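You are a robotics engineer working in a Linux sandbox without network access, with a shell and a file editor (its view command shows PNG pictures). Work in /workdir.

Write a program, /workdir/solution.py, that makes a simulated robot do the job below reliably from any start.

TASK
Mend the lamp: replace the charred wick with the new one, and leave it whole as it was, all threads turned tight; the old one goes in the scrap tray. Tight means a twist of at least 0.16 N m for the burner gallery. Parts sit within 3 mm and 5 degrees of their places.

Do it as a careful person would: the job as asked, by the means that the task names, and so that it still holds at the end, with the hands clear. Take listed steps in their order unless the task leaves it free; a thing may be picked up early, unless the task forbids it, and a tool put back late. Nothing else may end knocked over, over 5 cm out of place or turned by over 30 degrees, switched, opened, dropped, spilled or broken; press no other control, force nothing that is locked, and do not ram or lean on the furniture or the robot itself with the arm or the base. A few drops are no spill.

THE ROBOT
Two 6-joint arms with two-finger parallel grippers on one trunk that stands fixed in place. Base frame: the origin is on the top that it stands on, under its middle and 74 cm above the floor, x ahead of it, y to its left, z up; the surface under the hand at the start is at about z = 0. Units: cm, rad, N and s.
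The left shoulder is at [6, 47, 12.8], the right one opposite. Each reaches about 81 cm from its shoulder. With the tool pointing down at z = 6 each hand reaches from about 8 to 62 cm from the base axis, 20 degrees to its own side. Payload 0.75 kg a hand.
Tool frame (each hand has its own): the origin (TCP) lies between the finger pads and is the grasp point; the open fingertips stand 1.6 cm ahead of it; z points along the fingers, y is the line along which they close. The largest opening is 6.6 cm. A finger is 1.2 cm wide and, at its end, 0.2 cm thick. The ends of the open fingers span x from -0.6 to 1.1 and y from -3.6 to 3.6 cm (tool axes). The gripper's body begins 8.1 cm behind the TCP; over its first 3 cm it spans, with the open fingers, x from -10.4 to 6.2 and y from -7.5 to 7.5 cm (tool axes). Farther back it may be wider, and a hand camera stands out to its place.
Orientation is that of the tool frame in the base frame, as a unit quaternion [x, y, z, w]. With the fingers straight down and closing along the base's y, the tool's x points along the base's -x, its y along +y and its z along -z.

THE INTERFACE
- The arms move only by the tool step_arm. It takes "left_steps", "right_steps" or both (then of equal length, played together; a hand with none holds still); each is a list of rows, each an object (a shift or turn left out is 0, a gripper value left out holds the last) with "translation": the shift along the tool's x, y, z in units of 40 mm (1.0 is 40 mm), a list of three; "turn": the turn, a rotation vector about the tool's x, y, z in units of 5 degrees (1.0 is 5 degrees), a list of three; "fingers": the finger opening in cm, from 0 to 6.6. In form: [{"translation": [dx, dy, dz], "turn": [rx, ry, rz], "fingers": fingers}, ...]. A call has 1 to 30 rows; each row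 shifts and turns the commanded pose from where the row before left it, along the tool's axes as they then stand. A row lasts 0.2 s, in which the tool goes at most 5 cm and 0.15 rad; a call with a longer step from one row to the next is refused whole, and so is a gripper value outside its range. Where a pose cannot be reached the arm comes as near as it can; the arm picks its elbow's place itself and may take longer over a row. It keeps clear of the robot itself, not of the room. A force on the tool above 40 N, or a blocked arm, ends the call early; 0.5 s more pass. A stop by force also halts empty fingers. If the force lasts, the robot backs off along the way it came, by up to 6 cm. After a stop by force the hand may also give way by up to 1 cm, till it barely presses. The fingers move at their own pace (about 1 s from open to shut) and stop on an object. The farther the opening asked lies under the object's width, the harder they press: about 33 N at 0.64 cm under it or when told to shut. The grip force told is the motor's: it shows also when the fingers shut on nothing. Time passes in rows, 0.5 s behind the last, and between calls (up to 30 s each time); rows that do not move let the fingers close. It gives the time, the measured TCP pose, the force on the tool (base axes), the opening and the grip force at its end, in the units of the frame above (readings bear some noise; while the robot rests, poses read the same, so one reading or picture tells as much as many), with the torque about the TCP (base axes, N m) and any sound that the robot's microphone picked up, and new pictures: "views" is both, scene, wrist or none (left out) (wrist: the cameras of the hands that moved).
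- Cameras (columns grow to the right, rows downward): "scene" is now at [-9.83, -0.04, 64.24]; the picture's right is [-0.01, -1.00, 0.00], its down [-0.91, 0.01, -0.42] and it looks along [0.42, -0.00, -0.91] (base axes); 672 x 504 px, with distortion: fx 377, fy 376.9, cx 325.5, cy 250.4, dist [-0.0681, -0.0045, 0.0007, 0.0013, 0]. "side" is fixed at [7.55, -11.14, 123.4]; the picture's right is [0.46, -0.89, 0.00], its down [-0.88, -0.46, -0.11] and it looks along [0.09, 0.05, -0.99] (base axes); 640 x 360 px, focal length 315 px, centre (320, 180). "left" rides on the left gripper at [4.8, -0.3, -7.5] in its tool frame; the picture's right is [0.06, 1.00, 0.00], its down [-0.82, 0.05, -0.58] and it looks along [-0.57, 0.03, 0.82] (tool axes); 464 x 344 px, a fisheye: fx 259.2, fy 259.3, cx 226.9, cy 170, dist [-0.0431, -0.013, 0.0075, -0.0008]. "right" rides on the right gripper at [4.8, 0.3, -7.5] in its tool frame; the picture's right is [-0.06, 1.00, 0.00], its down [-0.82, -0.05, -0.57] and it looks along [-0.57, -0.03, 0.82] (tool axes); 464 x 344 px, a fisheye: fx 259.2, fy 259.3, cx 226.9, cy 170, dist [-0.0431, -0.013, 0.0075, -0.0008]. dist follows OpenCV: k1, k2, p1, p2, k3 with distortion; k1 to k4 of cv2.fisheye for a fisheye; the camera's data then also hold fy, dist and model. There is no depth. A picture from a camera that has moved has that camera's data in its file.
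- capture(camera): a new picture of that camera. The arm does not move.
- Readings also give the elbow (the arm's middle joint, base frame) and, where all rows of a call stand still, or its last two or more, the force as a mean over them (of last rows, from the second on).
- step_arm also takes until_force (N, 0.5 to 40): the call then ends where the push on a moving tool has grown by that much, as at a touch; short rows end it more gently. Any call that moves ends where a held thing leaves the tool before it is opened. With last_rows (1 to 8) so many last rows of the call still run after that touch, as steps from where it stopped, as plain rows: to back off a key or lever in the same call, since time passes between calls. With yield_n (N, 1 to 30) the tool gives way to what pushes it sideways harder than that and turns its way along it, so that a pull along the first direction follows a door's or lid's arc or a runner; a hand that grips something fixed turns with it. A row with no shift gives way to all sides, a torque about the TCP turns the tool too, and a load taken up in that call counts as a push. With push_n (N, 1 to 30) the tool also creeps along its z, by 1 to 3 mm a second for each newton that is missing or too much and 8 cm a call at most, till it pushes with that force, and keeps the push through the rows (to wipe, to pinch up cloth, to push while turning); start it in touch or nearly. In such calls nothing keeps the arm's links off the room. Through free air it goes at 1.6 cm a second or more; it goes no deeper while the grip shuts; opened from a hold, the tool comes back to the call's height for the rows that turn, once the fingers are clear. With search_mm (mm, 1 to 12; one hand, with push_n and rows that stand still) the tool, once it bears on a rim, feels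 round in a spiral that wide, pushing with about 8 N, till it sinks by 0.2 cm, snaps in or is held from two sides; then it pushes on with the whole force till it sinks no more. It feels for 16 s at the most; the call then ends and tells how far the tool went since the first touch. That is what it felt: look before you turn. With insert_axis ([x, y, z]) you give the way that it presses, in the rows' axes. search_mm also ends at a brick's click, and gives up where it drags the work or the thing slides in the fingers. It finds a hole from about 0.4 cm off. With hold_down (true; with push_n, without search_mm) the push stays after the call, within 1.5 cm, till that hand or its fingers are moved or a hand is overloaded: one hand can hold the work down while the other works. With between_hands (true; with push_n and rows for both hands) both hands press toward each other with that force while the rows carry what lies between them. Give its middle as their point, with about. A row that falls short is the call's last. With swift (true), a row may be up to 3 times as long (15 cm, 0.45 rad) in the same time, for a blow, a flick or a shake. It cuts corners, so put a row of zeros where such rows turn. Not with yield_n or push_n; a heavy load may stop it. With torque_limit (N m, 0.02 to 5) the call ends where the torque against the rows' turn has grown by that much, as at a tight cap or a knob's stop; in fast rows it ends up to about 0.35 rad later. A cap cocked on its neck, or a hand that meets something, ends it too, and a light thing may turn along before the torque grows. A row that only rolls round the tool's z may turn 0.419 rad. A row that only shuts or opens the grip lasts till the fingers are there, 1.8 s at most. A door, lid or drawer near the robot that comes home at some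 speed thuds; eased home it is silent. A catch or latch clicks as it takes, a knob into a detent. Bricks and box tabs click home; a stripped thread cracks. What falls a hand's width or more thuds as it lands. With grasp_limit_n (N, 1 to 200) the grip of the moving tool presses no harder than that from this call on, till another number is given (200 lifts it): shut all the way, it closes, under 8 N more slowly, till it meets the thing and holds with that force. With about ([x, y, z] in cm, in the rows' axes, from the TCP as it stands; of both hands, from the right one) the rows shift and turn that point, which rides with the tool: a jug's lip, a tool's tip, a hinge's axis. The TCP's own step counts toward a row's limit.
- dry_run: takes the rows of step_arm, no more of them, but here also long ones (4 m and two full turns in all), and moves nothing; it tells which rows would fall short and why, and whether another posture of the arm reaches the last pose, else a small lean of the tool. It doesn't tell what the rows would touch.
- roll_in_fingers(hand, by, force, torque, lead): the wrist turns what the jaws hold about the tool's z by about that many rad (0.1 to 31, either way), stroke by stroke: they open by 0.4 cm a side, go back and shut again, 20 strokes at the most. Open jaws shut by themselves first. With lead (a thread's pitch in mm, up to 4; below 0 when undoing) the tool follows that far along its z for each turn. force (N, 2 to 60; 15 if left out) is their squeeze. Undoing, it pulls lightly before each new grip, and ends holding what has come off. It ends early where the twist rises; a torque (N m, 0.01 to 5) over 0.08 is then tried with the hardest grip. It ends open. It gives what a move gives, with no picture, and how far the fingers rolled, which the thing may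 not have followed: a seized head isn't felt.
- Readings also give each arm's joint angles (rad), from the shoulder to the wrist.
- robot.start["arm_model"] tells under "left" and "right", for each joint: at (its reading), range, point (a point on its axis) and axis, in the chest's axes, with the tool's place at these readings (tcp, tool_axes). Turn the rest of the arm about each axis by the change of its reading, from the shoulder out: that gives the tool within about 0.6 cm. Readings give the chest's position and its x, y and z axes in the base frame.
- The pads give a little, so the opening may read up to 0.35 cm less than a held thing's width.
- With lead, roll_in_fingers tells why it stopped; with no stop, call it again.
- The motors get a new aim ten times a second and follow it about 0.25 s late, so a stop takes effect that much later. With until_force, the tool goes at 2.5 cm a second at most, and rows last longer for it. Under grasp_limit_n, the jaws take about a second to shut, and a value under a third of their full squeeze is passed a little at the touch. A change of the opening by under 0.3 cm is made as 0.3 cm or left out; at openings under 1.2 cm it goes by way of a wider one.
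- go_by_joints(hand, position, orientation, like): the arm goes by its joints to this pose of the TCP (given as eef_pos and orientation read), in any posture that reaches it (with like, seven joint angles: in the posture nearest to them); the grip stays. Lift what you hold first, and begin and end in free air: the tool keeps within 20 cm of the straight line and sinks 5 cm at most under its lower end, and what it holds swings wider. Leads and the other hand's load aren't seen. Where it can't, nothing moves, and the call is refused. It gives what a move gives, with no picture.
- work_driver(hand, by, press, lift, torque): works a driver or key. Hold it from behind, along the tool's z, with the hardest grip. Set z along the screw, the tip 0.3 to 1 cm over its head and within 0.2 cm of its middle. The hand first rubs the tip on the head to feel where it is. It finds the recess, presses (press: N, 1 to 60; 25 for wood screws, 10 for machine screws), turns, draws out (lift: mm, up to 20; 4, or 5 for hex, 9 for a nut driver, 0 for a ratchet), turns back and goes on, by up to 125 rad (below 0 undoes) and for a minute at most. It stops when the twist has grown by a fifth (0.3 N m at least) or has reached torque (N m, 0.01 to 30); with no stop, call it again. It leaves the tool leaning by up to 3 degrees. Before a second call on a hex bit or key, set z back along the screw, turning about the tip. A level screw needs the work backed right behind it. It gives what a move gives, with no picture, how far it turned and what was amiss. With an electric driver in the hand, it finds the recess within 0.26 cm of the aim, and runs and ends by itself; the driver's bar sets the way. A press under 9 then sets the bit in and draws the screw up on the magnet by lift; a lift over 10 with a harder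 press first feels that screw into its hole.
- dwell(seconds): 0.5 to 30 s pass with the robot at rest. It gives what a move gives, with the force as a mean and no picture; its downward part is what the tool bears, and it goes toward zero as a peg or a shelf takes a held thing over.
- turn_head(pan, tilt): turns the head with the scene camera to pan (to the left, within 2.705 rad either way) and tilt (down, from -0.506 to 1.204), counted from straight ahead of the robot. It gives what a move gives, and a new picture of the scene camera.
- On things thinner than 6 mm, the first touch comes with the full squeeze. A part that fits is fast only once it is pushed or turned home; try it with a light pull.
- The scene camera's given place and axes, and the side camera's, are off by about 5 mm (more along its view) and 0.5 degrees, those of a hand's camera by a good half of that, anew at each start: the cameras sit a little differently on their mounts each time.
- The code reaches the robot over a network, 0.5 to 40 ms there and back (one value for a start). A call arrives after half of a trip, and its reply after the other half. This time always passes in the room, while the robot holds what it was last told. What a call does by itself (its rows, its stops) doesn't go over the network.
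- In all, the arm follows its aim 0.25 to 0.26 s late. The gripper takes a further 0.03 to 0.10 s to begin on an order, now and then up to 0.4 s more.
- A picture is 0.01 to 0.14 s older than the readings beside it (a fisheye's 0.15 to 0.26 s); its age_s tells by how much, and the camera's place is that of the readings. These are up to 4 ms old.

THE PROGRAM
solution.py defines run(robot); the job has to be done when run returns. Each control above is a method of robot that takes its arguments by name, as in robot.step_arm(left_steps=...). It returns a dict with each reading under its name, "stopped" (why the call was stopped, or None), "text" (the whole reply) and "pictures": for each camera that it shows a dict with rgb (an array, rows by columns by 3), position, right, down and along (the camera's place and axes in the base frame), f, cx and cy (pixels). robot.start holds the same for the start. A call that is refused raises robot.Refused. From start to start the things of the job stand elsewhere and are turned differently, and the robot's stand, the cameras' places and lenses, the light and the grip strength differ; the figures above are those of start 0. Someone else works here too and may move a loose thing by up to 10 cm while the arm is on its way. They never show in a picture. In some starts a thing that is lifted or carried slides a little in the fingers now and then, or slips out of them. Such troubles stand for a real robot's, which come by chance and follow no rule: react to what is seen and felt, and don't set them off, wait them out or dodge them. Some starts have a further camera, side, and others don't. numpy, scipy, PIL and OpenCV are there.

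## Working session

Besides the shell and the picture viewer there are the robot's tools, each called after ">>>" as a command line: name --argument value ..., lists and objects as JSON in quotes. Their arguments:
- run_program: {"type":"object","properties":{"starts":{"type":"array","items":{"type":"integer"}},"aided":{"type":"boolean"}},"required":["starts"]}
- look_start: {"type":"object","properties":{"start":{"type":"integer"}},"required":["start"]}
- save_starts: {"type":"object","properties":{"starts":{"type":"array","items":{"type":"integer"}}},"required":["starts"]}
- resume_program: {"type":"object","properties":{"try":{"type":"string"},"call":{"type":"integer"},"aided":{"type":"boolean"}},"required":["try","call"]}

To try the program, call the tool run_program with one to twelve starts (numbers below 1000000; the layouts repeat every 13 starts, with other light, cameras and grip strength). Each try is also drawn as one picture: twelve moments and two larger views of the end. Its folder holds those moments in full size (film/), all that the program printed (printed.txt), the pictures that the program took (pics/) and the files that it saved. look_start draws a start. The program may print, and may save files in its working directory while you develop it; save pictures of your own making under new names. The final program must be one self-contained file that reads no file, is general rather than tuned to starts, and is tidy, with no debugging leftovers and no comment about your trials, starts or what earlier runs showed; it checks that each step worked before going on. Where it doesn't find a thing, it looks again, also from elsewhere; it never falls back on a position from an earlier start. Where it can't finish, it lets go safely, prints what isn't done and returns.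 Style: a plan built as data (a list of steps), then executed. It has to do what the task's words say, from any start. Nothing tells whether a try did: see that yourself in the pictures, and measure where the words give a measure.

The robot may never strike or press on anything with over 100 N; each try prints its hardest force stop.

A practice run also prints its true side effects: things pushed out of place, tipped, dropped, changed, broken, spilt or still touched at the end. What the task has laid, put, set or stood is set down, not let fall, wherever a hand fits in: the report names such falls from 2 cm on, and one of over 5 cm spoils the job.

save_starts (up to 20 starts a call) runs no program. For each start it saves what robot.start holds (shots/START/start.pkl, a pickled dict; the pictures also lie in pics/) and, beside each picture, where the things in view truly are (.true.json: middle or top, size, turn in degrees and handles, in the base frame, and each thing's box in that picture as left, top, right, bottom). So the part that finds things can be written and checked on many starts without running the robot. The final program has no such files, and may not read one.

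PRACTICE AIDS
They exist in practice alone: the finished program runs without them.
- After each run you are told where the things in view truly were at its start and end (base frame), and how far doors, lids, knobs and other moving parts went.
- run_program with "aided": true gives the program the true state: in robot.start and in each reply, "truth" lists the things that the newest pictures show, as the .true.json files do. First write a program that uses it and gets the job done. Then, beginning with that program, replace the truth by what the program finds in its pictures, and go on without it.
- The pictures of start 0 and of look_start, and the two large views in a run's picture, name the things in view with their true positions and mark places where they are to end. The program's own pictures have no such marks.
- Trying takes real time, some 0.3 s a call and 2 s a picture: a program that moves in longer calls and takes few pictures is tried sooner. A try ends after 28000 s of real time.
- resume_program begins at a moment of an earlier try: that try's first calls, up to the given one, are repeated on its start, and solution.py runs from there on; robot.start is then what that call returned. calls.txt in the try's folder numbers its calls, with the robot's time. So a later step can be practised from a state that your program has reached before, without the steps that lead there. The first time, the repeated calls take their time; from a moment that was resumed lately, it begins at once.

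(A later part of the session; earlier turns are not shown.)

```bash
cd /workdir; cat src/c_things.py src/d_arm.py src/e_room.py
```

```text
# ---------------------------------------------------------------- the things of the job

BASE = Shape(
    [(0, 0, 'vague'), (6.15, 0), (6.21, 0.45, 'brass'), (2.3, 1.98), (2.4, 2.66), (4.01, 3.59), (4.89, 4.47),
     (5.51, 5.66), (5.52, 6.36), (4.8, 7.96), (4.2, 8.45), (2.84, 8.95), (2.0, 9.2, 'vague'), (2.05, 10.4),
     (0.99, 10.4, 'brass'), (0.97, 13.77, 'gilt'), (0.76, 13.76, 'dark'), (0.76, 10.5), (0, 10.5)],
    [(6.87, 13.03, 'brass'), (7.98, 12.98), (8.24, 14.0), (7.8, 13.23), (6.87, 13.05)])
HOLDER = Shape([(0, 0, 'vague'), (2.6, 0, 'brass'), (2.6, 1.6), (0.75, 1.6, 'plain'), (0, 1.6)])
TRAY_PATTERN = [(-8, 8, -6.5, 6.5, -0.15), (-7, 7, -5.6, 5.6, -0.5), (-5.8, 5.8, -4.4, 4.6, 0.15),
                (-4.5, 4.5, 0.45, 3.55, 1.0), (-3.7, 3.7, 1.3, 2.7, 0.35)]
LEAFLET_PATTERN = [(-25, 21, -3.5, 0, 0.0), (-25, -21.5, 0, 2, 0.0), (-21, 21, 0, 2, 1.0)]
LEAFLET_PRISM = (22.5, [(-0.5, 0), (13.2, 27), (19.5, 0)])
TRAY_PRISM = (6.5, [(-5, 0), (-5, 2.2), (5, 2.2), (5, 0)])
TRAY_FLOOR = 0.4


@dataclass(eq=False)
class Part:
    name: str
    shape: Shape
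    home: float       # height of its foot on the lamp
    entry: float      # height of its foot where it first meets the lamp
    grip: float       # height above its foot at which it is taken
    bite: tuple       # the point of the tool that goes there
    width: float      # what the jaws read on it
    squeeze: float    # N
    leans: tuple      # leans of the tool that suit it, best first
    slack: float = 0.3    # cm off its seat from which it is seated anew


SHADE = Part('shade', Shape(
    [(7.47, 0, 'green'), (7.27, 1.79), (6.67, 2.95), (5.76, 4.6), (4.2, 5.7), (2.88, 6.57), (2.93, 8.19),
     (2.71, 8.17, 'white'), (2.72, 6.55, 'plain'), (5.6, 4.6), (7.35, 0)]),
    home=13.2, entry=24.7, grip=7.5, bite=(0.3, 0, 1.0), width=5.85, squeeze=20, leans=(25, 32, 40), slack=0.2)
CHIMNEY = Part('chimney', Shape(
    [(2.5, 0, 'mirror'), (2.65, 1.4), (2.97, 4.9), (2.58, 6.6), (2.07, 8.75), (2.04, 13.35, 'white'),
     (2.05, 13.5), (1.85, 13.5), (1.86, 13.33)]),
    home=11.2, entry=15.5, grip=11.8, bite=(0.3, 0, 0.5), width=4.0, squeeze=20, leans=(20, 28, 36), slack=0.25)
SPREADER = Part('flame spreader', Shape(
    [(0, 0, 'vague'), (0.68, 0), (0.7, 2.2), (1.77, 2.22, 'mirror'), (1.78, 3.1, 'bevel'), (1.64, 3.3, 'mirror'),
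     (0, 3.3)]),
    home=12.2, entry=13.8, grip=2.8, bite=(0.35, 0, 0.7), width=3.45, squeeze=200, leans=(15, 22, 30))
GALLERY = Part('burner gallery', Shape(
    [(2.1, 0, 'vague'), (2.6, 0, 'brass'), (2.6, 1.7), (2.84, 3.36), (2.53, 1.7), (1.96, 1.7), (1.96, 3.98, 'gilt'),
     (1.64, 3.98, 'dark'), (1.6, 2.0, 'vague'), (1.6, 1.0), (2.1, 1.0), (2.1, 0)]),
    home=9.2, entry=14.0, grip=2.5, bite=(0, 0, 0), width=5.45, squeeze=200, leans=(0,))
OLD_WICK = Part('charred wick', Shape(
    [(1.16, 0, 'vague'), (1.9, 0), (1.9, 0.2), (1.53, 0.2), (1.53, 1.2, 'dark'), (1.53, 3.55), (1.16, 3.55),
     (1.16, 2.4, 'vague'), (1.16, 0)]),
    home=10.4, entry=13.8, grip=2.8, bite=(0.35, 0, 0.7), width=2.98, squeeze=10, leans=(10, 20))
NEW_WICK = Part('new wick', Shape(
    [(1.16, 0, 'vague'), (1.9, 0), (1.9, 0.2), (1.54, 0.2, 'plain'), (1.55, 1.67, 'blue'), (1.5, 1.87, 'plain'),
     (1.53, 3.55, 'white'), (1.16, 3.55, 'dark'), (1.14, 1.0, 'vague'), (1.16, 0)]),
    home=10.4, entry=13.8, grip=2.8, bite=(0.35, 0, 0.7), width=2.98, squeeze=10, leans=(10, 20, 30))
WHOLE_LAMP = BASE.carrying(SHADE.shape, SHADE.home).carrying(CHIMNEY.shape, CHIMNEY.home)

THREAD_PITCH, THREAD_TURNS = 0.2, 3
TIGHT = 0.30          # N m above the running twist; the job asks for 0.16


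# ---------------------------------------------------------------- the arms

JOINTS = [0, 1, 3, 4, 5, 6]                                  # the third of the seven readings is no joint
PLAY = np.array([5.0, 7.5, 8.0, 2.0, 2.5, 3.5]) * 1e-3       # rad by which friction holds a joint behind its order
LEAST_MOVE = np.array([1.0, 0.9, 1.2, 2.0, 2.0, 4.0]) * 1e-3
STIFFNESS = np.array([200, 250, 200, 80, 80, 10]) * 100.0    # N cm for a rad
OPEN = 6.6

# The inner edge of a finger as its camera sees it, and the outlines of what it hides (tool frame, jaws shut).
FINGER_EDGE = np.array([(1.604, 1.971, -2.2), (0.886, 0.028, 1.704), (-0.11, -0.005, 1.615), (-2.562, 0.69, -5.0)])
FINGER_OUTLINES = [np.vstack([FINGER_EDGE, [(-3.1, 0.85, -6.6), (-3, 4, -7), (1.8, 2.9, -4)]]),
                   np.array([(2.1, 0.9, -3.2), (2.1, 3.2, -3.2), (2.1, 3.4, -4.8), (0, 4, -7.2), (-3, 4, -7.2),
                             (-3, 0.9, -7.2)])]

# Balls (x, y, z, radius) that fill a finger and the rest of the hand, in the tool frame.
FINGER_BALLS = np.array([(0.4, 0.2, 1.1, 0.7), (0.2, 0.7, -0.6, 1.2), (0, 1.2, -2.6, 1.8), (-1, 1.4, -5.2, 1.9),
                         (1, 1.4, -5.2, 1.9)])
HAND_BALLS = np.array([(-0.3, y, -8.7, 2.1) for y in (-5.8, -3, 0, 3, 5.8)]
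                      + [(4.7, y, -8.4, 1.8) for y in (-1, 1)] + [(3.8, 0, -10.5, 2.0)]
                      + [(x, 0, -11.5, 2.7) for x in (-5, -8.2)] + [(0, 0, z, 3.8) for z in (-13, -16.5, -20)])


class Chain:
    """The kinematics of one arm; joint angles may come in batches."""

    def __init__(self, start, side):
        model = {key: np.array(value) for key, value in start['arm_model'][side].items()}
        chest, axes = np.array(start['chest position']), np.array(start['chest axes'])
        self.zero, self.range = model['at'][JOINTS], model['range'][JOINTS]
        self.points, self.axes = model['point'][JOINTS] @ axes + chest, model['axis'][JOINTS] @ axes
        self.axes /= norm(self.axes, axis=1, keepdims=True)
        self.skews = np.cross(np.eye(3), self.axes[:, None])
        self.tcp = model['tcp'] @ axes + chest
        self.tool = Rotation.from_matrix((model['tool_axes'] @ axes).T).as_matrix()
        self.shoulder, self.sense = self.points[1], np.sign(self.axes[0, 2])

    def corrected(self, errors):
        """The chain with six joint offsets and a turn of the tool."""
        other = copy.copy(self)
        other.zero, other.tool = self.zero - errors[:6], self.tool @ turn_by(errors[6:9])
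        return other

    def links(self, q):
        """The tool's place and frame, and a point and the axis of each joint."""
        angle = (q - self.zero)[..., None, None]
        turns = np.eye(3) + np.sin(angle) * self.skews + (1 - np.cos(angle)) * self.skews @ self.skews
        frame, shift, points, axes = turns[..., 0, :, :] * 0 + np.eye(3), 0.0, [], []
        for i in range(6):
            points.append(frame @ self.points[i] + shift)
            axes.append(frame @ self.axes[i])
            frame = frame @ turns[..., i, :, :]
            shift = points[-1] - frame @ self.points[i]
        return frame @ self.tcp + shift, frame @ self.tool, np.stack(points, -2), np.stack(axes, -2)

    def pose(self, q):
        return self.links(q)[:2]

    def heading(self, point):
        away = point - self.shoulder
        return np.degrees(np.arctan2(away[..., 1], away[..., 0]))

    def solve(self, place, frame, q, locked=()):
        """Joint angles for a pose, from q on, and by how much (cm) they miss it."""
        for _ in range(40):
            tcp, tool, points, axes = self.links(q)
            miss = np.concatenate([place - tcp, 20 * turn_of(frame @ np.swapaxes(tool, -1, -2))], -1)
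            jac = np.concatenate([np.cross(axes, tcp[..., None, :] - points), 20 * axes], -1)
            jac[..., list(locked), :] = 0
            step = np.linalg.solve(jac @ np.swapaxes(jac, -1, -2) + 0.5 * np.eye(6), jac @ miss[..., None])[..., 0]
            most = np.abs(step).max(-1, keepdims=True)
            q = np.clip(q + step / np.maximum(1, most / 0.3), self.range[:, 0] + 0.02, self.range[:, 1] - 0.02)
            if most.max() < 2e-5:
                break
        return q, norm(miss, axis=-1)

    def posture(self, place, frame):
        """Joint angles for a pose with the elbow up and the forearm unrolled, and their miss."""
        heading = np.radians(self.heading(place - 20 * frame[..., 2]))
        twist = heading - np.arctan2(-frame[..., 0, 1], frame[..., 1, 1]) + np.pi
        q = np.zeros(heading.shape + (6,)) + [0, 0, 1.2, 0, 1.2, 0]
        q[..., 0], q[..., 5] = self.sense * heading, self.sense * (twist % (2 * np.pi) - np.pi)
        return self.solve(place, frame, self.solve(place, frame, q, locked=[3])[0])

    def balls(self, q, opening, load=()):
        """Centres and radii of balls that fill the forearm, the hand and its load."""
        tcp, tool, points, _ = self.links(q)
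        finger = FINGER_BALLS + [0, opening / 2, 0, 0]
        local = np.vstack([finger, finger * [1, -1, 1, 1], HAND_BALLS, np.reshape(load, (-1, 4))])
        hand = tcp[..., None, :] + local[:, :3] @ np.swapaxes(tool, -1, -2)
        elbow, wrist = points[..., 2:3, :], (tcp - 20 * tool[..., 2])[..., None, :]
        forearm = elbow + np.linspace(0, 0.85, 6)[:, None] * (wrist - elbow)
        return np.concatenate([hand, forearm], -2), np.r_[local[:, 3], np.full(6, 4.5)]


class Arm:
    """One arm, steered by its joints so that their friction is made up for."""

    def __init__(self, robot, side):
        self.robot, self.side, self.other = robot, side, None
        self.motor = self.chain = Chain(robot.start, side)
        self.errors, self.heard = np.zeros(9), ''
        self.friction = np.c_[np.zeros(6), PLAY]                 # per joint: bias and play of its order
        self.doubt = np.array([np.diag([0.004, 0.25 * play]) ** 2 for play in PLAY])
        self.read(robot.start)
        self.order = self.q
        camera, (tcp, tool) = Picture(robot.start['pictures'][side]), self.motor.pose(self.q)
        self.mount = (tool.T @ (camera.place - tcp), tool.T @ camera.frame)

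    def read(self, reply):
        own = {key[len(self.side) + 1:]: value for key, value in reply.items() if key.startswith(self.side + '_')}
        tool = Rotation.from_quat(own['orientation']).as_matrix()
        self.q = self.motor.solve(np.array(own['eef_pos']), tool, np.array(own['joint angles'])[JOINTS])[0]
        self.opening, self.torque = own['gripper_width'], np.array(own['torque'])
        self.force = np.array(own.get('mean force', own['contact_force']))
        self.heard += str(reply.get('heard') or '')
        if reply.get('stopped'):
            self.order = self.q

    def send(self, rows, **options):
        for first in range(0, len(rows), 30):
            reply = self.robot.step_arm(**{self.side + '_steps': rows[first:first + 30]}, **options)
            self.read(reply)
            self.other.read(reply)
            if reply['stopped']:
                raise Trouble(f"the {self.side} arm was stopped: {reply['stopped']}")
        return reply

    def pose(self):
        return self.chain.pose(self.q)

    def rows_to(self, order):
        """The rows that take the standing order to a new one."""
        count = int(np.abs(order - self.order).sum() / 0.14) + 1
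        while True:
            places, frames = self.motor.pose(np.linspace(self.order, order, count + 1))
            shifts = np.einsum('nij,ni->nj', frames[:-1], np.diff(places, axis=0))
            if norm(shifts, axis=1).max() < 4.5:
                break
            count += 1
        turns = np.degrees(turn_of(np.swapaxes(frames[:-1], 1, 2) @ frames[1:]))
        self.order = order
        return [{'translation': (shift / 4).tolist(), 'turn': (turn / 5).tolist()} for shift, turn in zip(shifts, turns)]

    def follow(self, path, learn=True):
        """Go through a list of joint angles. In free air, learn from where the joints come to rest."""
        start = aim = self.q
        way, rows = np.zeros(6), []
        for q in path:
            moves = np.abs(q - aim) > LEAST_MOVE
            way, aim = np.where(moves, np.sign(q - aim), way), np.where(moves, q, aim)
            rows += self.rows_to(aim + self.friction[:, 0] + way * self.friction[:, 1])
        self.send(rows + [{}, {}])
        if learn:
            self.doubt[:, 0, 0] += 4e-4 ** 2 + 3e-3 ** 2 * np.abs(self.q - start).sum()
            basis = np.c_[np.ones(6), way] * np.abs(way)[:, None]
            spread = np.einsum('jab,jb->ja', self.doubt, basis)
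            gain = spread / ((spread * basis).sum(1, keepdims=True) + 2e-3 ** 2)
            self.friction += gain * np.clip(aim - self.q, -0.01, 0.01)[:, None]
            self.doubt -= gain[:, :, None] * spread[:, None, :]

    def relax(self):
        self.follow([self.q], learn=False)

    def line(self, place, frame, pace):
        """Joint angles along the straight way to a pose, `pace` cm a row."""
        tcp, tool = self.pose()
        turn = turn_of(tool.T @ frame)
        count = int(max(norm(place - tcp), 15 * norm(turn)) / pace) + 1
        path = [self.q]
        for share in np.arange(1, count + 1) / count:
            q, miss = self.chain.solve(tcp + share * (place - tcp), tool @ turn_by(share * turn), path[-1])
            if miss > 0.6:
                raise Trouble(f'the {self.side} arm cannot reach {np.round(place)}')
            path.append(q)
        return path[1:]

    def move(self, place, frame=None, pace=1.2, within=0.3, learn=True):
        """Go straight to a pose, and correct till the tool is within so many cm."""
        frame = self.pose()[1] if frame is None else frame
        for _ in range(5):
            self.follow(self.line(place, frame, pace), learn)
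            tcp, tool = self.pose()
            if norm(tcp - place) < within and np.degrees(norm(turn_of(tool.T @ frame))) < 0.3 + 3 * within:
                break

    def feel_down(self, goal, frame, touch, beyond):
        """Step down through the goal till something resists, or `beyond` it; tells how far past it the tool got.

        Nothing is expected in its way till `touch` cm past the goal (negative: before it)."""
        ahead = past = goal[2] - self.pose()[0][2]
        while past < beyond:
            ahead += 0.2
            self.follow([self.chain.solve(goal - ahead * UP, frame, self.q)[0]], learn=ahead < touch)
            past = goal[2] - self.pose()[0][2]
            if self.force[2] + 10 * (ahead - past) > (12 if ahead < touch else 9.5):
                break
        return past

    def press(self, place, frame, force):
        """Order the soft joints so far beyond a pose that the tool, if it is held there, presses with a force."""
        q = self.chain.solve(place, frame, self.q)[0]
        tcp, _, points, axes = self.chain.links(q)
        self.follow([q + np.cross(axes, tcp - points) @ force / STIFFNESS], learn=False)

    def jaws(self, opening, squeeze=200):
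        self.send([{'fingers': float(min(opening, OPEN))}], grasp_limit_n=squeeze)
        self.send([{}, {}])
        self.doubt[:, 0, 0] += 2e-3 ** 2

    def look(self):
        """A picture of the hand's camera, placed by the corrected chain, with the fingers masked."""
        picture = Picture(self.send([{}], views='wrist')['pictures'][self.side])
        picture.q, picture.opening = self.q, self.opening
        return self.placed(picture)

    def placed(self, picture):
        v, u = np.indices(picture.hidden.shape)
        mask = (np.hypot(u - picture.centre[0], v - picture.centre[1]) > 0.95 * picture.focal[0]).astype(np.uint8)
        for corners in FINGER_OUTLINES:
            border = np.linspace(corners, np.roll(corners, -1, 0), 8, axis=1).reshape(-1, 3) + [0, picture.opening / 2, 0]
            for mirror in (1, -1):
                pixels = picture.seen_from(*self.mount).pixels(border * [1, mirror, 1])
                cv2.fillPoly(mask, [np.round(pixels).astype(np.int32)], 1)
        picture.hidden = cv2.dilate(mask, np.ones((7, 7), np.uint8)) > 0
        tcp, tool = self.chain.pose(picture.q)
        return picture.seen_from(tcp + tool @ self.mount[0], tool @ self.mount[1])

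    def find_mount(self, picture):
        """Correct the camera's place on the hand by the fingers' edges in a picture."""
        points, tangents = [], []
        for mirror in (1, -1):
            corners = (FINGER_EDGE + [0, picture.opening / 2, 0]) * [1, mirror, 1]
            for a, b, span in zip(corners, corners[1:], [(0.3, 0.95, 16), (0.2, 0.8, 8), (0.04, 0.9, 24)]):
                points += [a + share * (b - a) for share in np.linspace(*span)]
                tangents += [mirror * (a - b)] * span[2]
        points, count, (place, frame) = np.array(points), len(points), self.mount
        normals = normals_of(picture.seen_from(place, frame), points, np.array(tangents))

        def pixels(x):
            return picture.seen_from(place + x[:3], frame @ turn_by(x[3:])).pixels(points)

        dim = cv2.GaussianBlur(np.minimum(picture.rgb.max(2), 100).astype(np.float32), (0, 0), 1.5)
        shifts = np.stack(np.meshgrid(*[np.arange(-0.8, 0.81, 0.16)] * 3), -1).reshape(-1, 1, 3)
        tried = picture.seen_from(place, frame).pixels(points - shifts)
        contrast = (sample(dim, tried + 2 * normals) - sample(dim, tried - 2 * normals)).mean(1)
        x = np.r_[shifts[contrast.argmax(), 0], 0, 0, 0]
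        for reach in (5, 4, 3, 2, 2):
            edges = Edges(points, pixels(x), normals, np.tile(GREY, (count, 1)), np.zeros(count, bool))
            targets, strength = seek_edges(picture.blurred(0.6), edges, reach, 6)
            x = least_squares(lambda x: np.r_[((pixels(x) - targets) * normals).sum(1) * (strength > 0) / 0.4,
                                              x / np.repeat([0.3, 0.005], 3)], x, count, 2, reach)
        self.mount = (place + x[:3], frame @ turn_by(x[3:]))

    def calibrate(self, views, landmark):
        """Fit the joints' offsets to views (q, Pose in the tool frame) of one upright point; tells where that lies."""
        q = np.array([q for q, _ in views])
        points, axes = np.array([(seen.foot, seen.axis) for _, seen in views]).transpose(1, 0, 2)[..., None]
        spreads = np.r_[0.04, 0.015, 0.015, [0.05] * 3, [0.005] * 3, 0.5, 0.5]

        def residuals(x):
            tcp, tool = self.motor.corrected(x).pose(q)
            off = tcp + (tool @ points)[..., 0] - landmark - flat(x[9:])
            return np.r_[off.ravel() / 0.1, (tool @ axes)[:, :2].ravel() / 0.004, x / spreads]

        x = least_squares(residuals, np.r_[self.errors, 0, 0], 5 * len(views), 6, 2.5)
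        if np.abs(residuals(x)[:3 * len(views)]).max() > 8:
            raise Trouble(f'the views of the {self.side} camera do not agree')
        self.errors, self.chain = x[:9], self.motor.corrected(x)
        return landmark + flat(x[9:])


# ---------------------------------------------------------------- room to move

# Upright cylinders (radius, bottom, top) round the lamp's axis and the robot's fixed parts.
BASE_BULK = [(6.3, 0, 9), (8.3, 7.5, 14)]
ARM_STAND = [(11.5, 0, 2), (7, 0, 17)]
TRUNK = [(5.5, 0, 6), (4.3, 0, 12)]
MAST_BALLS = np.vstack([np.linspace((0, 0, 10, 3), (-17.5, 0, 54, 3), 20), (-16, 0, 63, 10)])
MARGINS = (3.0, 2.0, 1.0)                        # cm that a route keeps clear, best first
SWEEP = np.array([45, 45, 35, 15, 20, 5])        # about how many cm the hand sweeps for a rad of each joint


def bulk_of(shape, bottom=0.0):
    """Stacked cylinders (radius, bottom, top) that hold a shape."""
    cuts = np.linspace(0, shape.height, 4 if shape.radius > 4 else 2)
    radii, heights = shape.circles.T
    return [(radii[heights >= low - 1].max(), bottom + low, bottom + high) for low, high in zip(cuts, cuts[1:])]


def balls_of(shape, pose):
    """Points (balls without radius) round a shape in a pose."""
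    points = [r * level(azimuth) + z * UP for r, low, high in bulk_of(shape)
              for z in np.linspace(low, high, 2 + int((high - low) / 3)) for azimuth in np.arange(0, 360, 360 / (6 + int(r)))]
    return np.c_[pose.foot + points @ frame_along(pose.axis).T, np.zeros(len(points))]


def prism(centre, yaw, half_width, section):
    """The sides of a prism that lies along a yaw; its section lists (depth, height) corners."""
    return ConvexHull([centre + along * level(yaw) + depth * level(yaw + 90) + height * UP
                       for along in (-half_width, half_width) for depth, height in section]).equations


class Room:
    """What an arm has to keep clear of."""

    def __init__(self):
        self.cylinders, self.balls, self.hulls = np.array([(0, 0, *cylinder) for cylinder in TRUNK]), MAST_BALLS, []

    def add_cylinders(self, centre, cylinders):
        self.cylinders = np.vstack([self.cylinders] + [(*centre[:2], *cylinder) for cylinder in cylinders])

    def add_balls(self, centres, radii):
        self.balls = np.vstack([self.balls, np.c_[centres, radii]])

    def clearance(self, centres, radii, floor=True):
        """The least gap between a set of balls (or each of a batch of sets) and the room."""
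        x, y, r, low, high = self.cylinders.T
        aside = np.hypot(centres[..., :1] - x, centres[..., 1:2] - y) - r
        over = np.maximum(low - centres[..., 2:], centres[..., 2:] - high)
        gaps = [(np.hypot(np.maximum(aside, 0), np.maximum(over, 0)) + np.minimum(np.maximum(aside, over), 0)).min(-1),
                (cdist(centres.reshape(-1, 3), self.balls[:, :3]) - self.balls[:, 3]).min(1).reshape(centres.shape[:-1])]
        gaps += [-depth_in(hull, centres) for hull in self.hulls] + [centres[..., 2]] * floor
        return (np.min(gaps, 0) - radii).min(-1)

    def screening(self, picture, bench):
        """The picture with only what it shows of the open bench."""
        ends = picture.on_level(np.stack(np.meshgrid(*[np.arange(2.5, size, 6) for size in picture.size]), -1), 0)
        shares = np.linspace(0, 1, 30)[:, None] ** 2 * min(0.9, 30 / picture.place[2])
        points = ends[..., None, :] + shares * (picture.place - ends)[..., None, :]
        return picture.masked((self.clearance(points, 0, False) < 0) | (depth_in(bench, ends) < -3))


def waypoints(chain, ends):
    """Three sets of postures on a grid round the ends, with the tool held as at either end, or halfway."""
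    places = chain.pose(ends)[0]
    headings, reaches = chain.heading(places), norm(flat(chain.shoulder) - places * [1, 1, 0], axis=1)
    grid = np.stack(np.meshgrid(np.r_[headings, headings.min() - 14:headings.max() + 15:10], np.r_[reaches, 22:57:7],
                                np.r_[places[:, 2] + 2, 12:45:5]), -1).reshape(-1, 3)
    stops = flat(chain.shoulder) + [reach * level(heading) + height * UP for heading, reach, height in grid]
    for model in np.linspace(*ends, 3):
        place, frame = chain.pose(model)
        swing = np.radians(grid[:, :1] - chain.heading(place))
        q, miss = chain.solve(stops, turn_by(swing * UP) @ frame, model + chain.sense * swing * np.eye(6)[0])
        yield q[miss < 0.3]


def shortest_route(sets, free):
    """Corners of a short free way from the first node of the first set to its second one, or None."""
    nodes = np.vstack(sets)
    lengths = [cdist(nodes * SWEEP, each * SWEEP) for each in sets if len(each)]
    near = np.hstack([np.argsort(np.argsort(block, axis=1), axis=1) < 24 for block in lengths])
    near[:, :2] = False
    lengths = np.hstack(lengths)
    costs = csr_matrix((2 + lengths + lengths ** 2 / 30) * (near | near.T))
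    for _ in range(200):
        onward, route = dijkstra(costs, indices=1, return_predecessors=True, limit=900)[1], [0]
        while onward[route[-1]] >= 0:
            route.append(onward[route[-1]])
        if route[-1] != 1:
            return None
        blocked = [(a, b) for a, b in zip(route, route[1:]) if not free(nodes[a], nodes[b])]
        for a, b in blocked:
            costs[a, b] = costs[b, a] = 999
        if not blocked:
            corners = [0]
            while corners[-1] != 1:
                corners.append(next(b for b in route[::-1] if free(nodes[corners[-1]], nodes[b])))
            return list(nodes[corners[1:]])
    return None


def plan_route(arm, goal, room, load):
    """Corners, in joint angles, by which the arm gets to the goal clear of the room."""
    chain, ends = arm.chain, np.array([arm.q, goal])

    def gaps(q):
        return room.clearance(*chain.balls(q, arm.opening, load))

    def free(a, b):
        path = np.linspace(a, b, int(norm((a - b) * SWEEP) / 1.5) + 2)
        need = np.min(end_gaps - 0.3 + 0.12 * cdist(chain.pose(path)[0], places), axis=1)
        return (gaps(path) > np.minimum(need, margin)).all()

    places, end_gaps, margin = chain.pose(ends)[0], gaps(ends), MARGINS[0]
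    if free(*ends):
        return [goal]
    sets = [(q, gaps(q)) for q in waypoints(chain, ends) if len(q)]
    for margin in MARGINS:
        corners = shortest_route([ends] + [q[gap > margin] for q, gap in sets], free)
        if corners:
            return corners
    raise Trouble(f'the {arm.side} arm finds no clear way to {np.round(places[1])}')


def eased_path(start, corners, pace):
    """Rows of joint angles through the corners, slowing down at each."""
    path = []
    for a, b in zip([start] + corners, corners):
        span = max(norm((b - a) * [50, 50, 40, 20, 25, 0]), 20 * abs(b - a)[5])
        shares = np.linspace(0, 1, int(1.5 * span / pace) + 2)[1:, None]
        path += list(a + shares ** 2 * (3 - 2 * shares) * (b - a))
    return path
```

```bash
cd /workdir; sed -n 1,380p src/f_job.py
```

```text
# ---------------------------------------------------------------- the job

WORK_AREA = np.array([20.0, -10.0, 0.0])
LAMP_VIEWS = [(15, 30, 8, 0), (15, 18, 22, 0), (11, 27, 25, 0), (8, 31, 15, 40), (6, 31, 15, -40)]  # back, up, lean, roll
STAND_OFF = 6.0                         # cm back along the fingers, where the hand looks before it grips
MOVED_AT_MOST = 12.0                    # cm round its last place in which a thing is sought first
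FINGERTIP = FINGER_EDGE[1] * [1, 0, 1]
HOLD_LEAN, HOLD_SHORT, HOLD_HEIGHT = 60, 3.6, 1.0    # how the open left fingers stand astride the lamp's foot
HOLD_FORCE = 22.0
STROKE = 150                            # degrees that the wrist rolls to either side
NUDGES = [(0, 0), (0, 0), (0.12, 0), (-0.12, 0), (0, 0.12), (0, -0.12)]


class Job:
    """What is known of the bench, and the steps of the job. The right hand works; the left one steadies the lamp."""

    def __init__(self, robot):
        self.robot = robot
        self.left, self.right = Arm(robot, 'left'), Arm(robot, 'right')
        self.left.other, self.right.other = self.right, self.left
        self.cameras = [camera for camera in ('scene', 'side') if camera in robot.start['pictures']]
        self.pans = (-0.7, 0.4, -0.2) if 'head pan, tilt' in robot.start else ()
        self.bench = self.lamp = self.tray = self.leaflet = self.holder = None
        self.mounted = [OLD_WICK, GALLERY, SPREADER, CHIMNEY, SHADE]
        self.loose = {}                          # part: its Pose on the bench
        self.held = self.in_hand = None          # the right hand's part, and its Pose in the tool frame
        self.steadied = None                     # the lamp's place and the left arm's order when that pressed
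        self.unwound = 0.0                       # degrees by which the gallery is undone

    def pose_of(self, part):
        if part is self.held:
            return self.in_hand.out_of(*self.right.pose())
        return self.loose.get(part) or self.seat_of(part)

    def seat_of(self, part):
        risen = THREAD_PITCH * np.clip(self.unwound / 360, 0, THREAD_TURNS) * (part is GALLERY)
        return self.lamp.moved((part.home + risen) * UP)

    def note(self, part, loose=None, in_hand=None):
        """Keep in mind that a part is now loose, or in the hand, or else on the lamp."""
        self.mounted = [other for other in self.mounted if other is not part] + [part] * (not (loose or in_hand))
        self.loose = {other: pose for other, pose in {**self.loose, part: loose}.items() if pose}
        if in_hand or self.held is part:
            self.held, self.in_hand = in_hand and part, in_hand

    # ------------------------------------------------------------ looking

    def overviews(self):
        """New wide pictures, from one place after another."""
        for camera in self.cameras:
            yield Picture(self.robot.capture(camera=camera)['pictures'][camera])
        for pan in self.pans:
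            yield Picture(self.robot.turn_head(pan=pan, tilt=1.15)['pictures']['scene'])

    def scan(self, picture):
        """Find in a wide picture the things that are not known yet, and follow those that were moved."""
        def find(shape, known, first_guess, radius, others=()):
            guess, radius = (known.foot, MOVED_AT_MOST) if known else (first_guess, radius)
            seen = sight(picture, shape, [Pose(flat(guess), UP)], radius, others, tilt=0.3)
            place = flat(seen.at(shape.height / 2))
            return Pose(place, UP) if seen.share > 0.72 and (not known or norm(place - guess) > 2.5) else known

        self.lamp = find(self.lamp_shape(), self.lamp, WORK_AREA, 32, self.round_about(self.left))
        if self.lamp is None:
            return
        if self.bench is None:
            self.bench = find_bench(picture, self.lamp.foot)
        if self.leaflet is None:
            score, *where = find_pattern(picture, LEAFLET_PATTERN, WORK_AREA, 55, 0, range(-150, -29, 3), 0.7, self.bench)
            self.leaflet = where if score > 0.55 else None
        self.find_tray(picture)
        lamp = [(self.lamp_shape(), self.lamp)]
        self.holder = find(HOLDER, self.holder, self.lamp.foot + [0, 15, 0], 25, lamp)
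        if NEW_WICK not in self.mounted + [self.held]:
            wick = find(NEW_WICK.shape, self.loose.get(NEW_WICK), WORK_AREA, 42, lamp)
            if wick:
                self.note(NEW_WICK, loose=wick)

    def find_tray(self, picture):
        """Tell whether the tray is seen. Less is asked of the match where the tray stood before."""
        picture = self.room(self.right, ['tray', 'lamp']).screening(picture, self.bench)
        centre = self.tray[0] if self.tray else WORK_AREA
        for radius, least in [(MOVED_AT_MOST, 0.48), (1.5, 0.35)] if self.tray else [(40, 0.45)]:
            score, *where = find_pattern(picture, TRAY_PATTERN, centre, radius, TRAY_FLOOR, range(0, 360, 8), 0.4, self.bench)
            if score > least:
                if picture.fisheye or not self.tray or norm(where[0] - centre) > 2.5:
                    self.tray = where
                return True
        return False

    def lamp_shape(self):
        return WHOLE_LAMP if SHADE in self.mounted else BASE

    def round_about(self, arm, but=None):
        """The (shape, pose) of the parts on the open lamp and in the hand, which hide things in its pictures."""
        parts = [] if SHADE in self.mounted else self.mounted + [self.held] * (arm is self.right)
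        return [(part.shape, self.pose_of(part)) for part in parts if part not in (None, but)]

    def see_lamp(self, arm, picture):
        """The lamp in a hand's picture, near where it was or else farther off."""
        shape, others = self.lamp_shape(), self.round_about(arm)
        seen = fit_shape(picture, shape, self.lamp, others, 12, tilt=1.5)
        for radius in (3, MOVED_AT_MOST):
            if seen.share < 0.65 or seen.count < 80:
                seen = sight(picture, shape, [self.lamp], radius, others if radius < 5 else [], 0.7, 1.5)
        if seen.share < 0.5 or seen.count < 60:
            raise Trouble('the lamp is not seen where it stood')
        if arm is self.right:
            self.lamp = seen.upright(13.5)
        return seen

    def see_part(self, part, picture, radius=1.0, guesses=None, tilt=2.0):
        """A part near where it is thought to be, or None."""
        guesses = guesses or [self.pose_of(part).moved(rise * UP) for rise in (0, -0.4, 0.4)]
        others = self.round_about(self.right, part) + [(BASE, self.lamp)]
        seen = sight(picture, part.shape, guesses, radius, others, 0.7, tilt)
        return seen if seen.share > 0.6 and seen.count > 15 else None

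    def see_held(self, picture):
        """Check that the part is still in the hand, and measure how it sits there: it may have slid or tipped."""
        part, (place, frame) = self.held, self.right.pose()
        if self.right.opening < part.width - 0.8:
            raise Trouble(f'the {part.name} has slipped out of the fingers')
        slid = [self.pose_of(part).moved(rise * UP) for rise in (0, -0.5, 0.5, -1.0, -1.5)]
        seen = self.see_part(part, picture, 0.8, slid, 4.0)
        if seen is None or seen.share < 0.75:
            tipped = [pose.tipped(angle * frame[:, 1], part.grip) for pose in slid for angle in (-0.18, 0.18)]
            seen = self.see_part(part, picture, 0.8, slid + tipped, 4.0)
        if seen is None:
            raise Trouble(f'the {part.name} is not seen well in the fingers')
        self.note(part, in_hand=seen.into(place, frame))

    def view_lamp(self, arm, centre, back, height, lean, roll):
        """A hand's picture of the whole lamp, or None if there is no room to take it."""
        heading = arm.chain.heading(centre)
        frame = tool_frame(heading, lean, roll)
        places = flat(centre) + height * UP - np.outer(back + np.arange(0, 12, 2), level(heading))
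        fine = self.ease(arm, places, np.array([frame] * len(places)), self.room(arm)) > 2
        if not fine.any():
            return None
        self.travel(arm, places[fine.argmax()], frame)
        return arm.look()

    def view_from_above(self, centre, height):
        """The right hand's picture of a place on the bench."""
        arm, options = self.right, []
        for swing, rise in np.ndindex(7, 4):
            azimuth, high = arm.chain.heading(centre) + 30 * (swing - 3), height + 4 * rise
            place, frame = flat(centre) + high * UP - (0.55 * high - 2) * level(azimuth), tool_frame(azimuth, 10)
            options.append((self.ease(arm, place, frame, self.room(arm)) - 0.3 * abs(swing - 3) - 0.4 * rise, place, frame))
        self.travel(arm, *max(options, key=lambda option: option[0])[1:])
        return arm.look()

    def view_tray(self):
        """Find the scrap tray from close by."""
        for height in (15, 22, 15):
            before = self.tray[0]
            picture = self.view_from_above(before, height)
            if self.find_tray(picture) and norm(self.tray[0] - before) < 3:
                return picture
        raise Trouble('the scrap tray is not seen where it stood')

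    def search_for(self, part):
        """Look for a part that is not where it was: from above that place, then over the whole bench."""
        last = Pose(flat(self.pose_of(part).foot), UP)
        seen = self.see_part(part, self.view_from_above(last.foot, part.shape.height + 14), 16, [last])
        if seen is None or seen.share < 0.7:
            self.stand_clear(self.right)
            sightings = (self.see_part(part, picture, 30, [last], 0.3) for picture in self.overviews())
            seen = next((each for each in sightings if each and each.share > 0.72), None)
        if seen is None:
            raise Trouble(f'the {part.name} is not found standing on the bench')
        self.note(part, loose=Pose(flat(seen.foot), UP))

    # ------------------------------------------------------------ getting about

    def room(self, arm, but=()):
        room = Room()
        for each in (self.left, self.right):
            room.add_cylinders(each.chain.shoulder, ARM_STAND)
        room.add_balls(*arm.other.chain.balls(arm.other.q, arm.other.opening))
        if self.lamp and 'lamp' not in but:
            room.add_cylinders(self.lamp.foot, BASE_BULK)
            for part in self.mounted:
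                room.add_cylinders(self.lamp.foot, bulk_of(part.shape, part.home))
        for part, pose in self.loose.items():
            if part not in but:
                room.add_cylinders(pose.foot, bulk_of(part.shape))
        if self.holder:
            room.add_cylinders(self.holder.foot, bulk_of(HOLDER))
        for name, size in (('leaflet', LEAFLET_PRISM), ('tray', TRAY_PRISM)):
            if getattr(self, name) and name not in but:
                room.hulls.append(prism(*getattr(self, name), *size))
        return room

    def travel(self, arm, place, frame):
        goal, miss = arm.chain.posture(place, frame)
        if miss > 0.3:
            raise Trouble(f'the {arm.side} arm cannot reach {np.round(place)}')
        load = balls_of(self.held.shape, self.in_hand) if self.held and arm is self.right else ()
        arm.follow(eased_path(arm.q, plan_route(arm, goal, self.room(arm), load), 2.5))

    def stand_clear(self, arm):
        self.travel(arm, flat(arm.chain.shoulder) + [24, 0, 36], tool_frame(0, 20))

    def ease(self, arm, places, frames, room, floor=True):
        """How well poses suit an arm: their clearance in cm, less if it is stretched or its wrist straight."""
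        q, miss = arm.chain.posture(places, frames)
        gap = room.clearance(*arm.chain.balls(q, OPEN), floor)
        stretch = norm(places - 20 * frames[..., 2] - arm.chain.shoulder, axis=-1)
        merit = np.minimum(gap, 3) - 0.5 * np.maximum(stretch - 56, 0) - 8 * np.maximum(0.3 - np.abs(q[..., 4]), 0)
        return np.where(miss < 0.3, merit, -99)

    def hand_for(self, foot):
        """The tool's pose that holds the part upright with its foot there."""
        lean = np.degrees(np.arctan2(-self.in_hand.axis[0], -self.in_hand.axis[2]))
        frame = tool_frame(self.right.chain.heading(foot), lean)
        frame = turn_onto(frame @ self.in_hand.axis, UP) @ frame
        return foot - frame @ self.in_hand.foot, frame

    def way_to(self, part, pose):
        """The frame in which the hand best takes a part, so that it also gets it over the lamp."""
        arm, options = self.right, []
        room = self.room(arm, [part, 'lamp'] if part in self.mounted else [part])
        for rank, lean in enumerate(part.leans):
            over = tool_frame(arm.chain.heading(self.lamp.foot), lean)
            high = self.ease(arm, self.lamp.at(part.entry + 1.5 + part.grip) - over @ part.bite, over, Room(), False)
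            for swing in (0, -20, 20, -40, 40, -65, 65, -90, 90):
                frame = tool_frame(arm.chain.heading(pose.foot) + swing, lean)
                places = pose.at(part.grip) - frame @ part.bite - np.outer([0, STAND_OFF], frame[:, 2])
                merit = min(high, self.ease(arm, places, np.array([frame] * 2), room, False).min())
                options.append((merit - 0.25 * rank - 0.012 * abs(swing), merit, frame))
        _, merit, frame = max(options, key=lambda option: option[0])
        if merit < -2:
            raise Trouble(f'the hand cannot get at the {part.name}')
        return frame

    def way_to_foot(self):
        """The pose from which the left hand best reaches for the lamp's foot."""
        arm, options = self.left, []
        room = self.room(arm, ['lamp'])
        for swing in range(-40, 41, 8):
            azimuth = arm.chain.heading(self.lamp.foot) + swing
            frame, inward = tool_frame(azimuth, HOLD_LEAN), level(azimuth)
            tips = flat(self.lamp.foot) + [HOLD_HEIGHT * UP - HOLD_SHORT * inward, 4 * UP - 10 * inward]
            places = tips - frame @ FINGERTIP
            merit = self.ease(arm, places, np.array([frame] * 2), room, False).min()
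            options.append((merit - 0.015 * abs(swing), places[1], frame))
        return max(options, key=lambda option: option[0])[1:]

    def free_spot(self):
        """A place on the bench for the held part that is in the way of nothing still to be done."""
        arm, part = self.right, self.held
        headings, reaches = np.stack(np.meshgrid(np.arange(15, 130, 2.5), np.arange(20, 66, 1.5)), 0).reshape(2, -1)
        turns = turn_by(np.radians(headings)[:, None] * UP)
        spots = flat(arm.chain.shoulder) + reaches[:, None] * turns[..., 0]
        room, needed = self.room(arm), self.room(arm)
        needed.add_cylinders(self.lamp.foot, [(9, 0, 11), (13, 11, 40)])
        needed.add_balls(*self.left.chain.balls(self.left.chain.posture(*self.way_to_foot())[0], OPEN))
        visits = [self.tray[0]] + [pose.foot for other, pose in self.loose.items() if other is NEW_WICK]
        for centre in visits:
            needed.add_cylinders(centre, [(5, 0, 5), (11, 5, 40)])
        body = balls_of(part.shape, Pose(np.zeros(3), UP))
        merit = np.minimum(needed.clearance(spots[:, None] + body[:, :3], 0, False), 3)
        merit = np.minimum(merit, depth_in(self.bench, spots) - part.shape.radius)
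        keep = merit > 0
        spots, turns, reaches, merit = spots[keep], turns[keep], reaches[keep], merit[keep]
        ahead = flat(arm.chain.shoulder) + [40, 0, 0]
        place, frame = self.hand_for(ahead)
        places, frames = spots + turns @ (place - ahead), turns @ frame
        for shift in (0, 6 * UP, -STAND_OFF * frames[..., 2]) if len(spots) else ():
            merit = np.minimum(merit, self.ease(arm, places + shift, frames, room, False))
        if not (merit > 0.3).any():
            raise Trouble(f'there is no room for the {part.name}')
        apart = np.minimum(cdist(spots, visits).min(1), 35)
        awkward = 0.005 * np.abs(reaches - 42) + 1.5 * (spots[:, 0] < 12) * (spots[:, 1] > -18)
        return spots[np.argmax(merit + 0.003 * part.shape.height * apart - awkward - 99 * (merit <= 0.3))]

    # ------------------------------------------------------------ taking and leaving parts

    def locate(self, part, picture):
        """Where a part is, by a close picture; None if it is not there."""
        if part in self.mounted:
            self.see_lamp(self.right, picture)
            return (self.see_part(part, picture) if part in (SHADE, CHIMNEY) else None) or self.seat_of(part)
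        seen = self.see_part(part, picture, 2.0) or self.see_part(part, picture, MOVED_AT_MOST)
        if seen:
            self.note(part, loose=seen.upright(part.grip))
        return seen and self.loose[part]

    def approach(self, part):
        """Bring the open hand before a part; its pose as seen from there, and the frame to take it in."""
        arm = self.right
        for _ in range(4):
            expected = self.pose_of(part)
            frame = self.way_to(part, expected)
            self.travel(arm, expected.at(part.grip) - frame @ part.bite - STAND_OFF * frame[:, 2], frame)
            pose = self.locate(part, arm.look())
            if pose is None:
                self.search_for(part)
            elif norm(pose.at(part.grip) - expected.at(part.grip)) < 2:
                return pose, frame
        raise Trouble(f'the {part.name} does not stay where it is seen')

    def grip(self, part, pose, frame):
        """Close the hand on a part, coming along the fingers."""
        arm, place = self.right, pose.at(part.grip) - frame @ part.bite
        arm.move(place - 2.5 * frame[:, 2], frame, within=0.15)
        arm.move(place, frame, pace=0.5, within=0.1)
        arm.jaws(0, part.squeeze)
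        if abs(arm.opening - part.width) > 0.45:
            raise Trouble(f'the jaws read {arm.opening} cm on the {part.name}')

    def let_go(self):
        arm = self.right
        arm.relax()
        arm.jaws(OPEN)
        place, frame = arm.pose()
        arm.move(place - 2.5 * frame[:, 2], frame, pace=0.5)
        arm.move(place - STAND_OFF * frame[:, 2], frame)

    def pull(self, most):
        """Draw upward with a force that grows to so many newtons; tells whether the gripped part came free."""
        arm = self.right
        arm.heard, (place, frame) = '', arm.pose()
        for force in np.arange(4.5, most, 1.5):
            arm.press(place + 0.04 * force * UP, frame, 0.5 * force * UP)
            if arm.pose()[0][2] > place[2] + 0.5 or arm.force[2] < -35:
                break
        if arm.heard or (arm.pose()[0][2] > place[2] + 0.5 and arm.force[2] > -15):
            return True
        arm.move(place, frame, pace=0.3, learn=False)
        return False

    def lift(self, part, pose, most=32):
        """Lift the gripped part from that pose till it is clear; tells whether it came."""
        arm = self.right
        place, frame = arm.pose()
        on_lamp = norm(flat(pose.foot - self.lamp.foot)) < 3
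        if on_lamp and not self.pull(most):
            self.note(part)
            return False
        self.note(part, in_hand=pose.into(place, frame))
        rise = max(part.entry + 1.5 - pose.foot[2] + self.lamp.foot[2], 1) if on_lamp else 2.5
        for height in np.linspace(0, rise, int(rise / 2.6) + 2)[1:]:
            if place[2] + height > arm.pose()[0][2]:
                arm.move(place + height * UP, frame, pace=0.5, within=0.2)
        self.see_held(arm.look())
        return True

    def fetch(self, part):
        """Take a part, wherever it is, and lift it clear."""
        if self.held is part:
            return
        if part in self.mounted and part not in (SHADE, CHIMNEY):
            self.steady_lamp()
        pose, frame = self.approach(part)
        self.grip(part, pose, frame)
        if not self.lift(part, pose):
            raise Trouble(f'the {part.name} does not come off')

    def set_down(self, spot):
        """Stand the held part on a spot, by touch."""
        arm, part = self.right, self.held
        self.travel(arm, *self.hand_for(spot + 3.5 * UP))
        self.see_held(arm.look())
        place, frame = self.hand_for(spot)
        arm.move(place + 1.5 * UP, frame, within=0.4)
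        if not -1.2 < arm.feel_down(place, frame, -1.0, 2.0) < 2.0:
            raise Trouble(f'the {part.name} does not meet the bench where it should')
        self.note(part, loose=self.pose_of(part))
        self.let_go()

    def line_up(self, part, aside):
        """Bring the held part over the lamp's axis, both measured in the same picture."""
        arm = self.right
        self.travel(arm, *self.hand_for(self.lamp.at(part.entry + 1.8)))
        for _ in range(3):
            picture = arm.look()
            self.see_held(picture)
```

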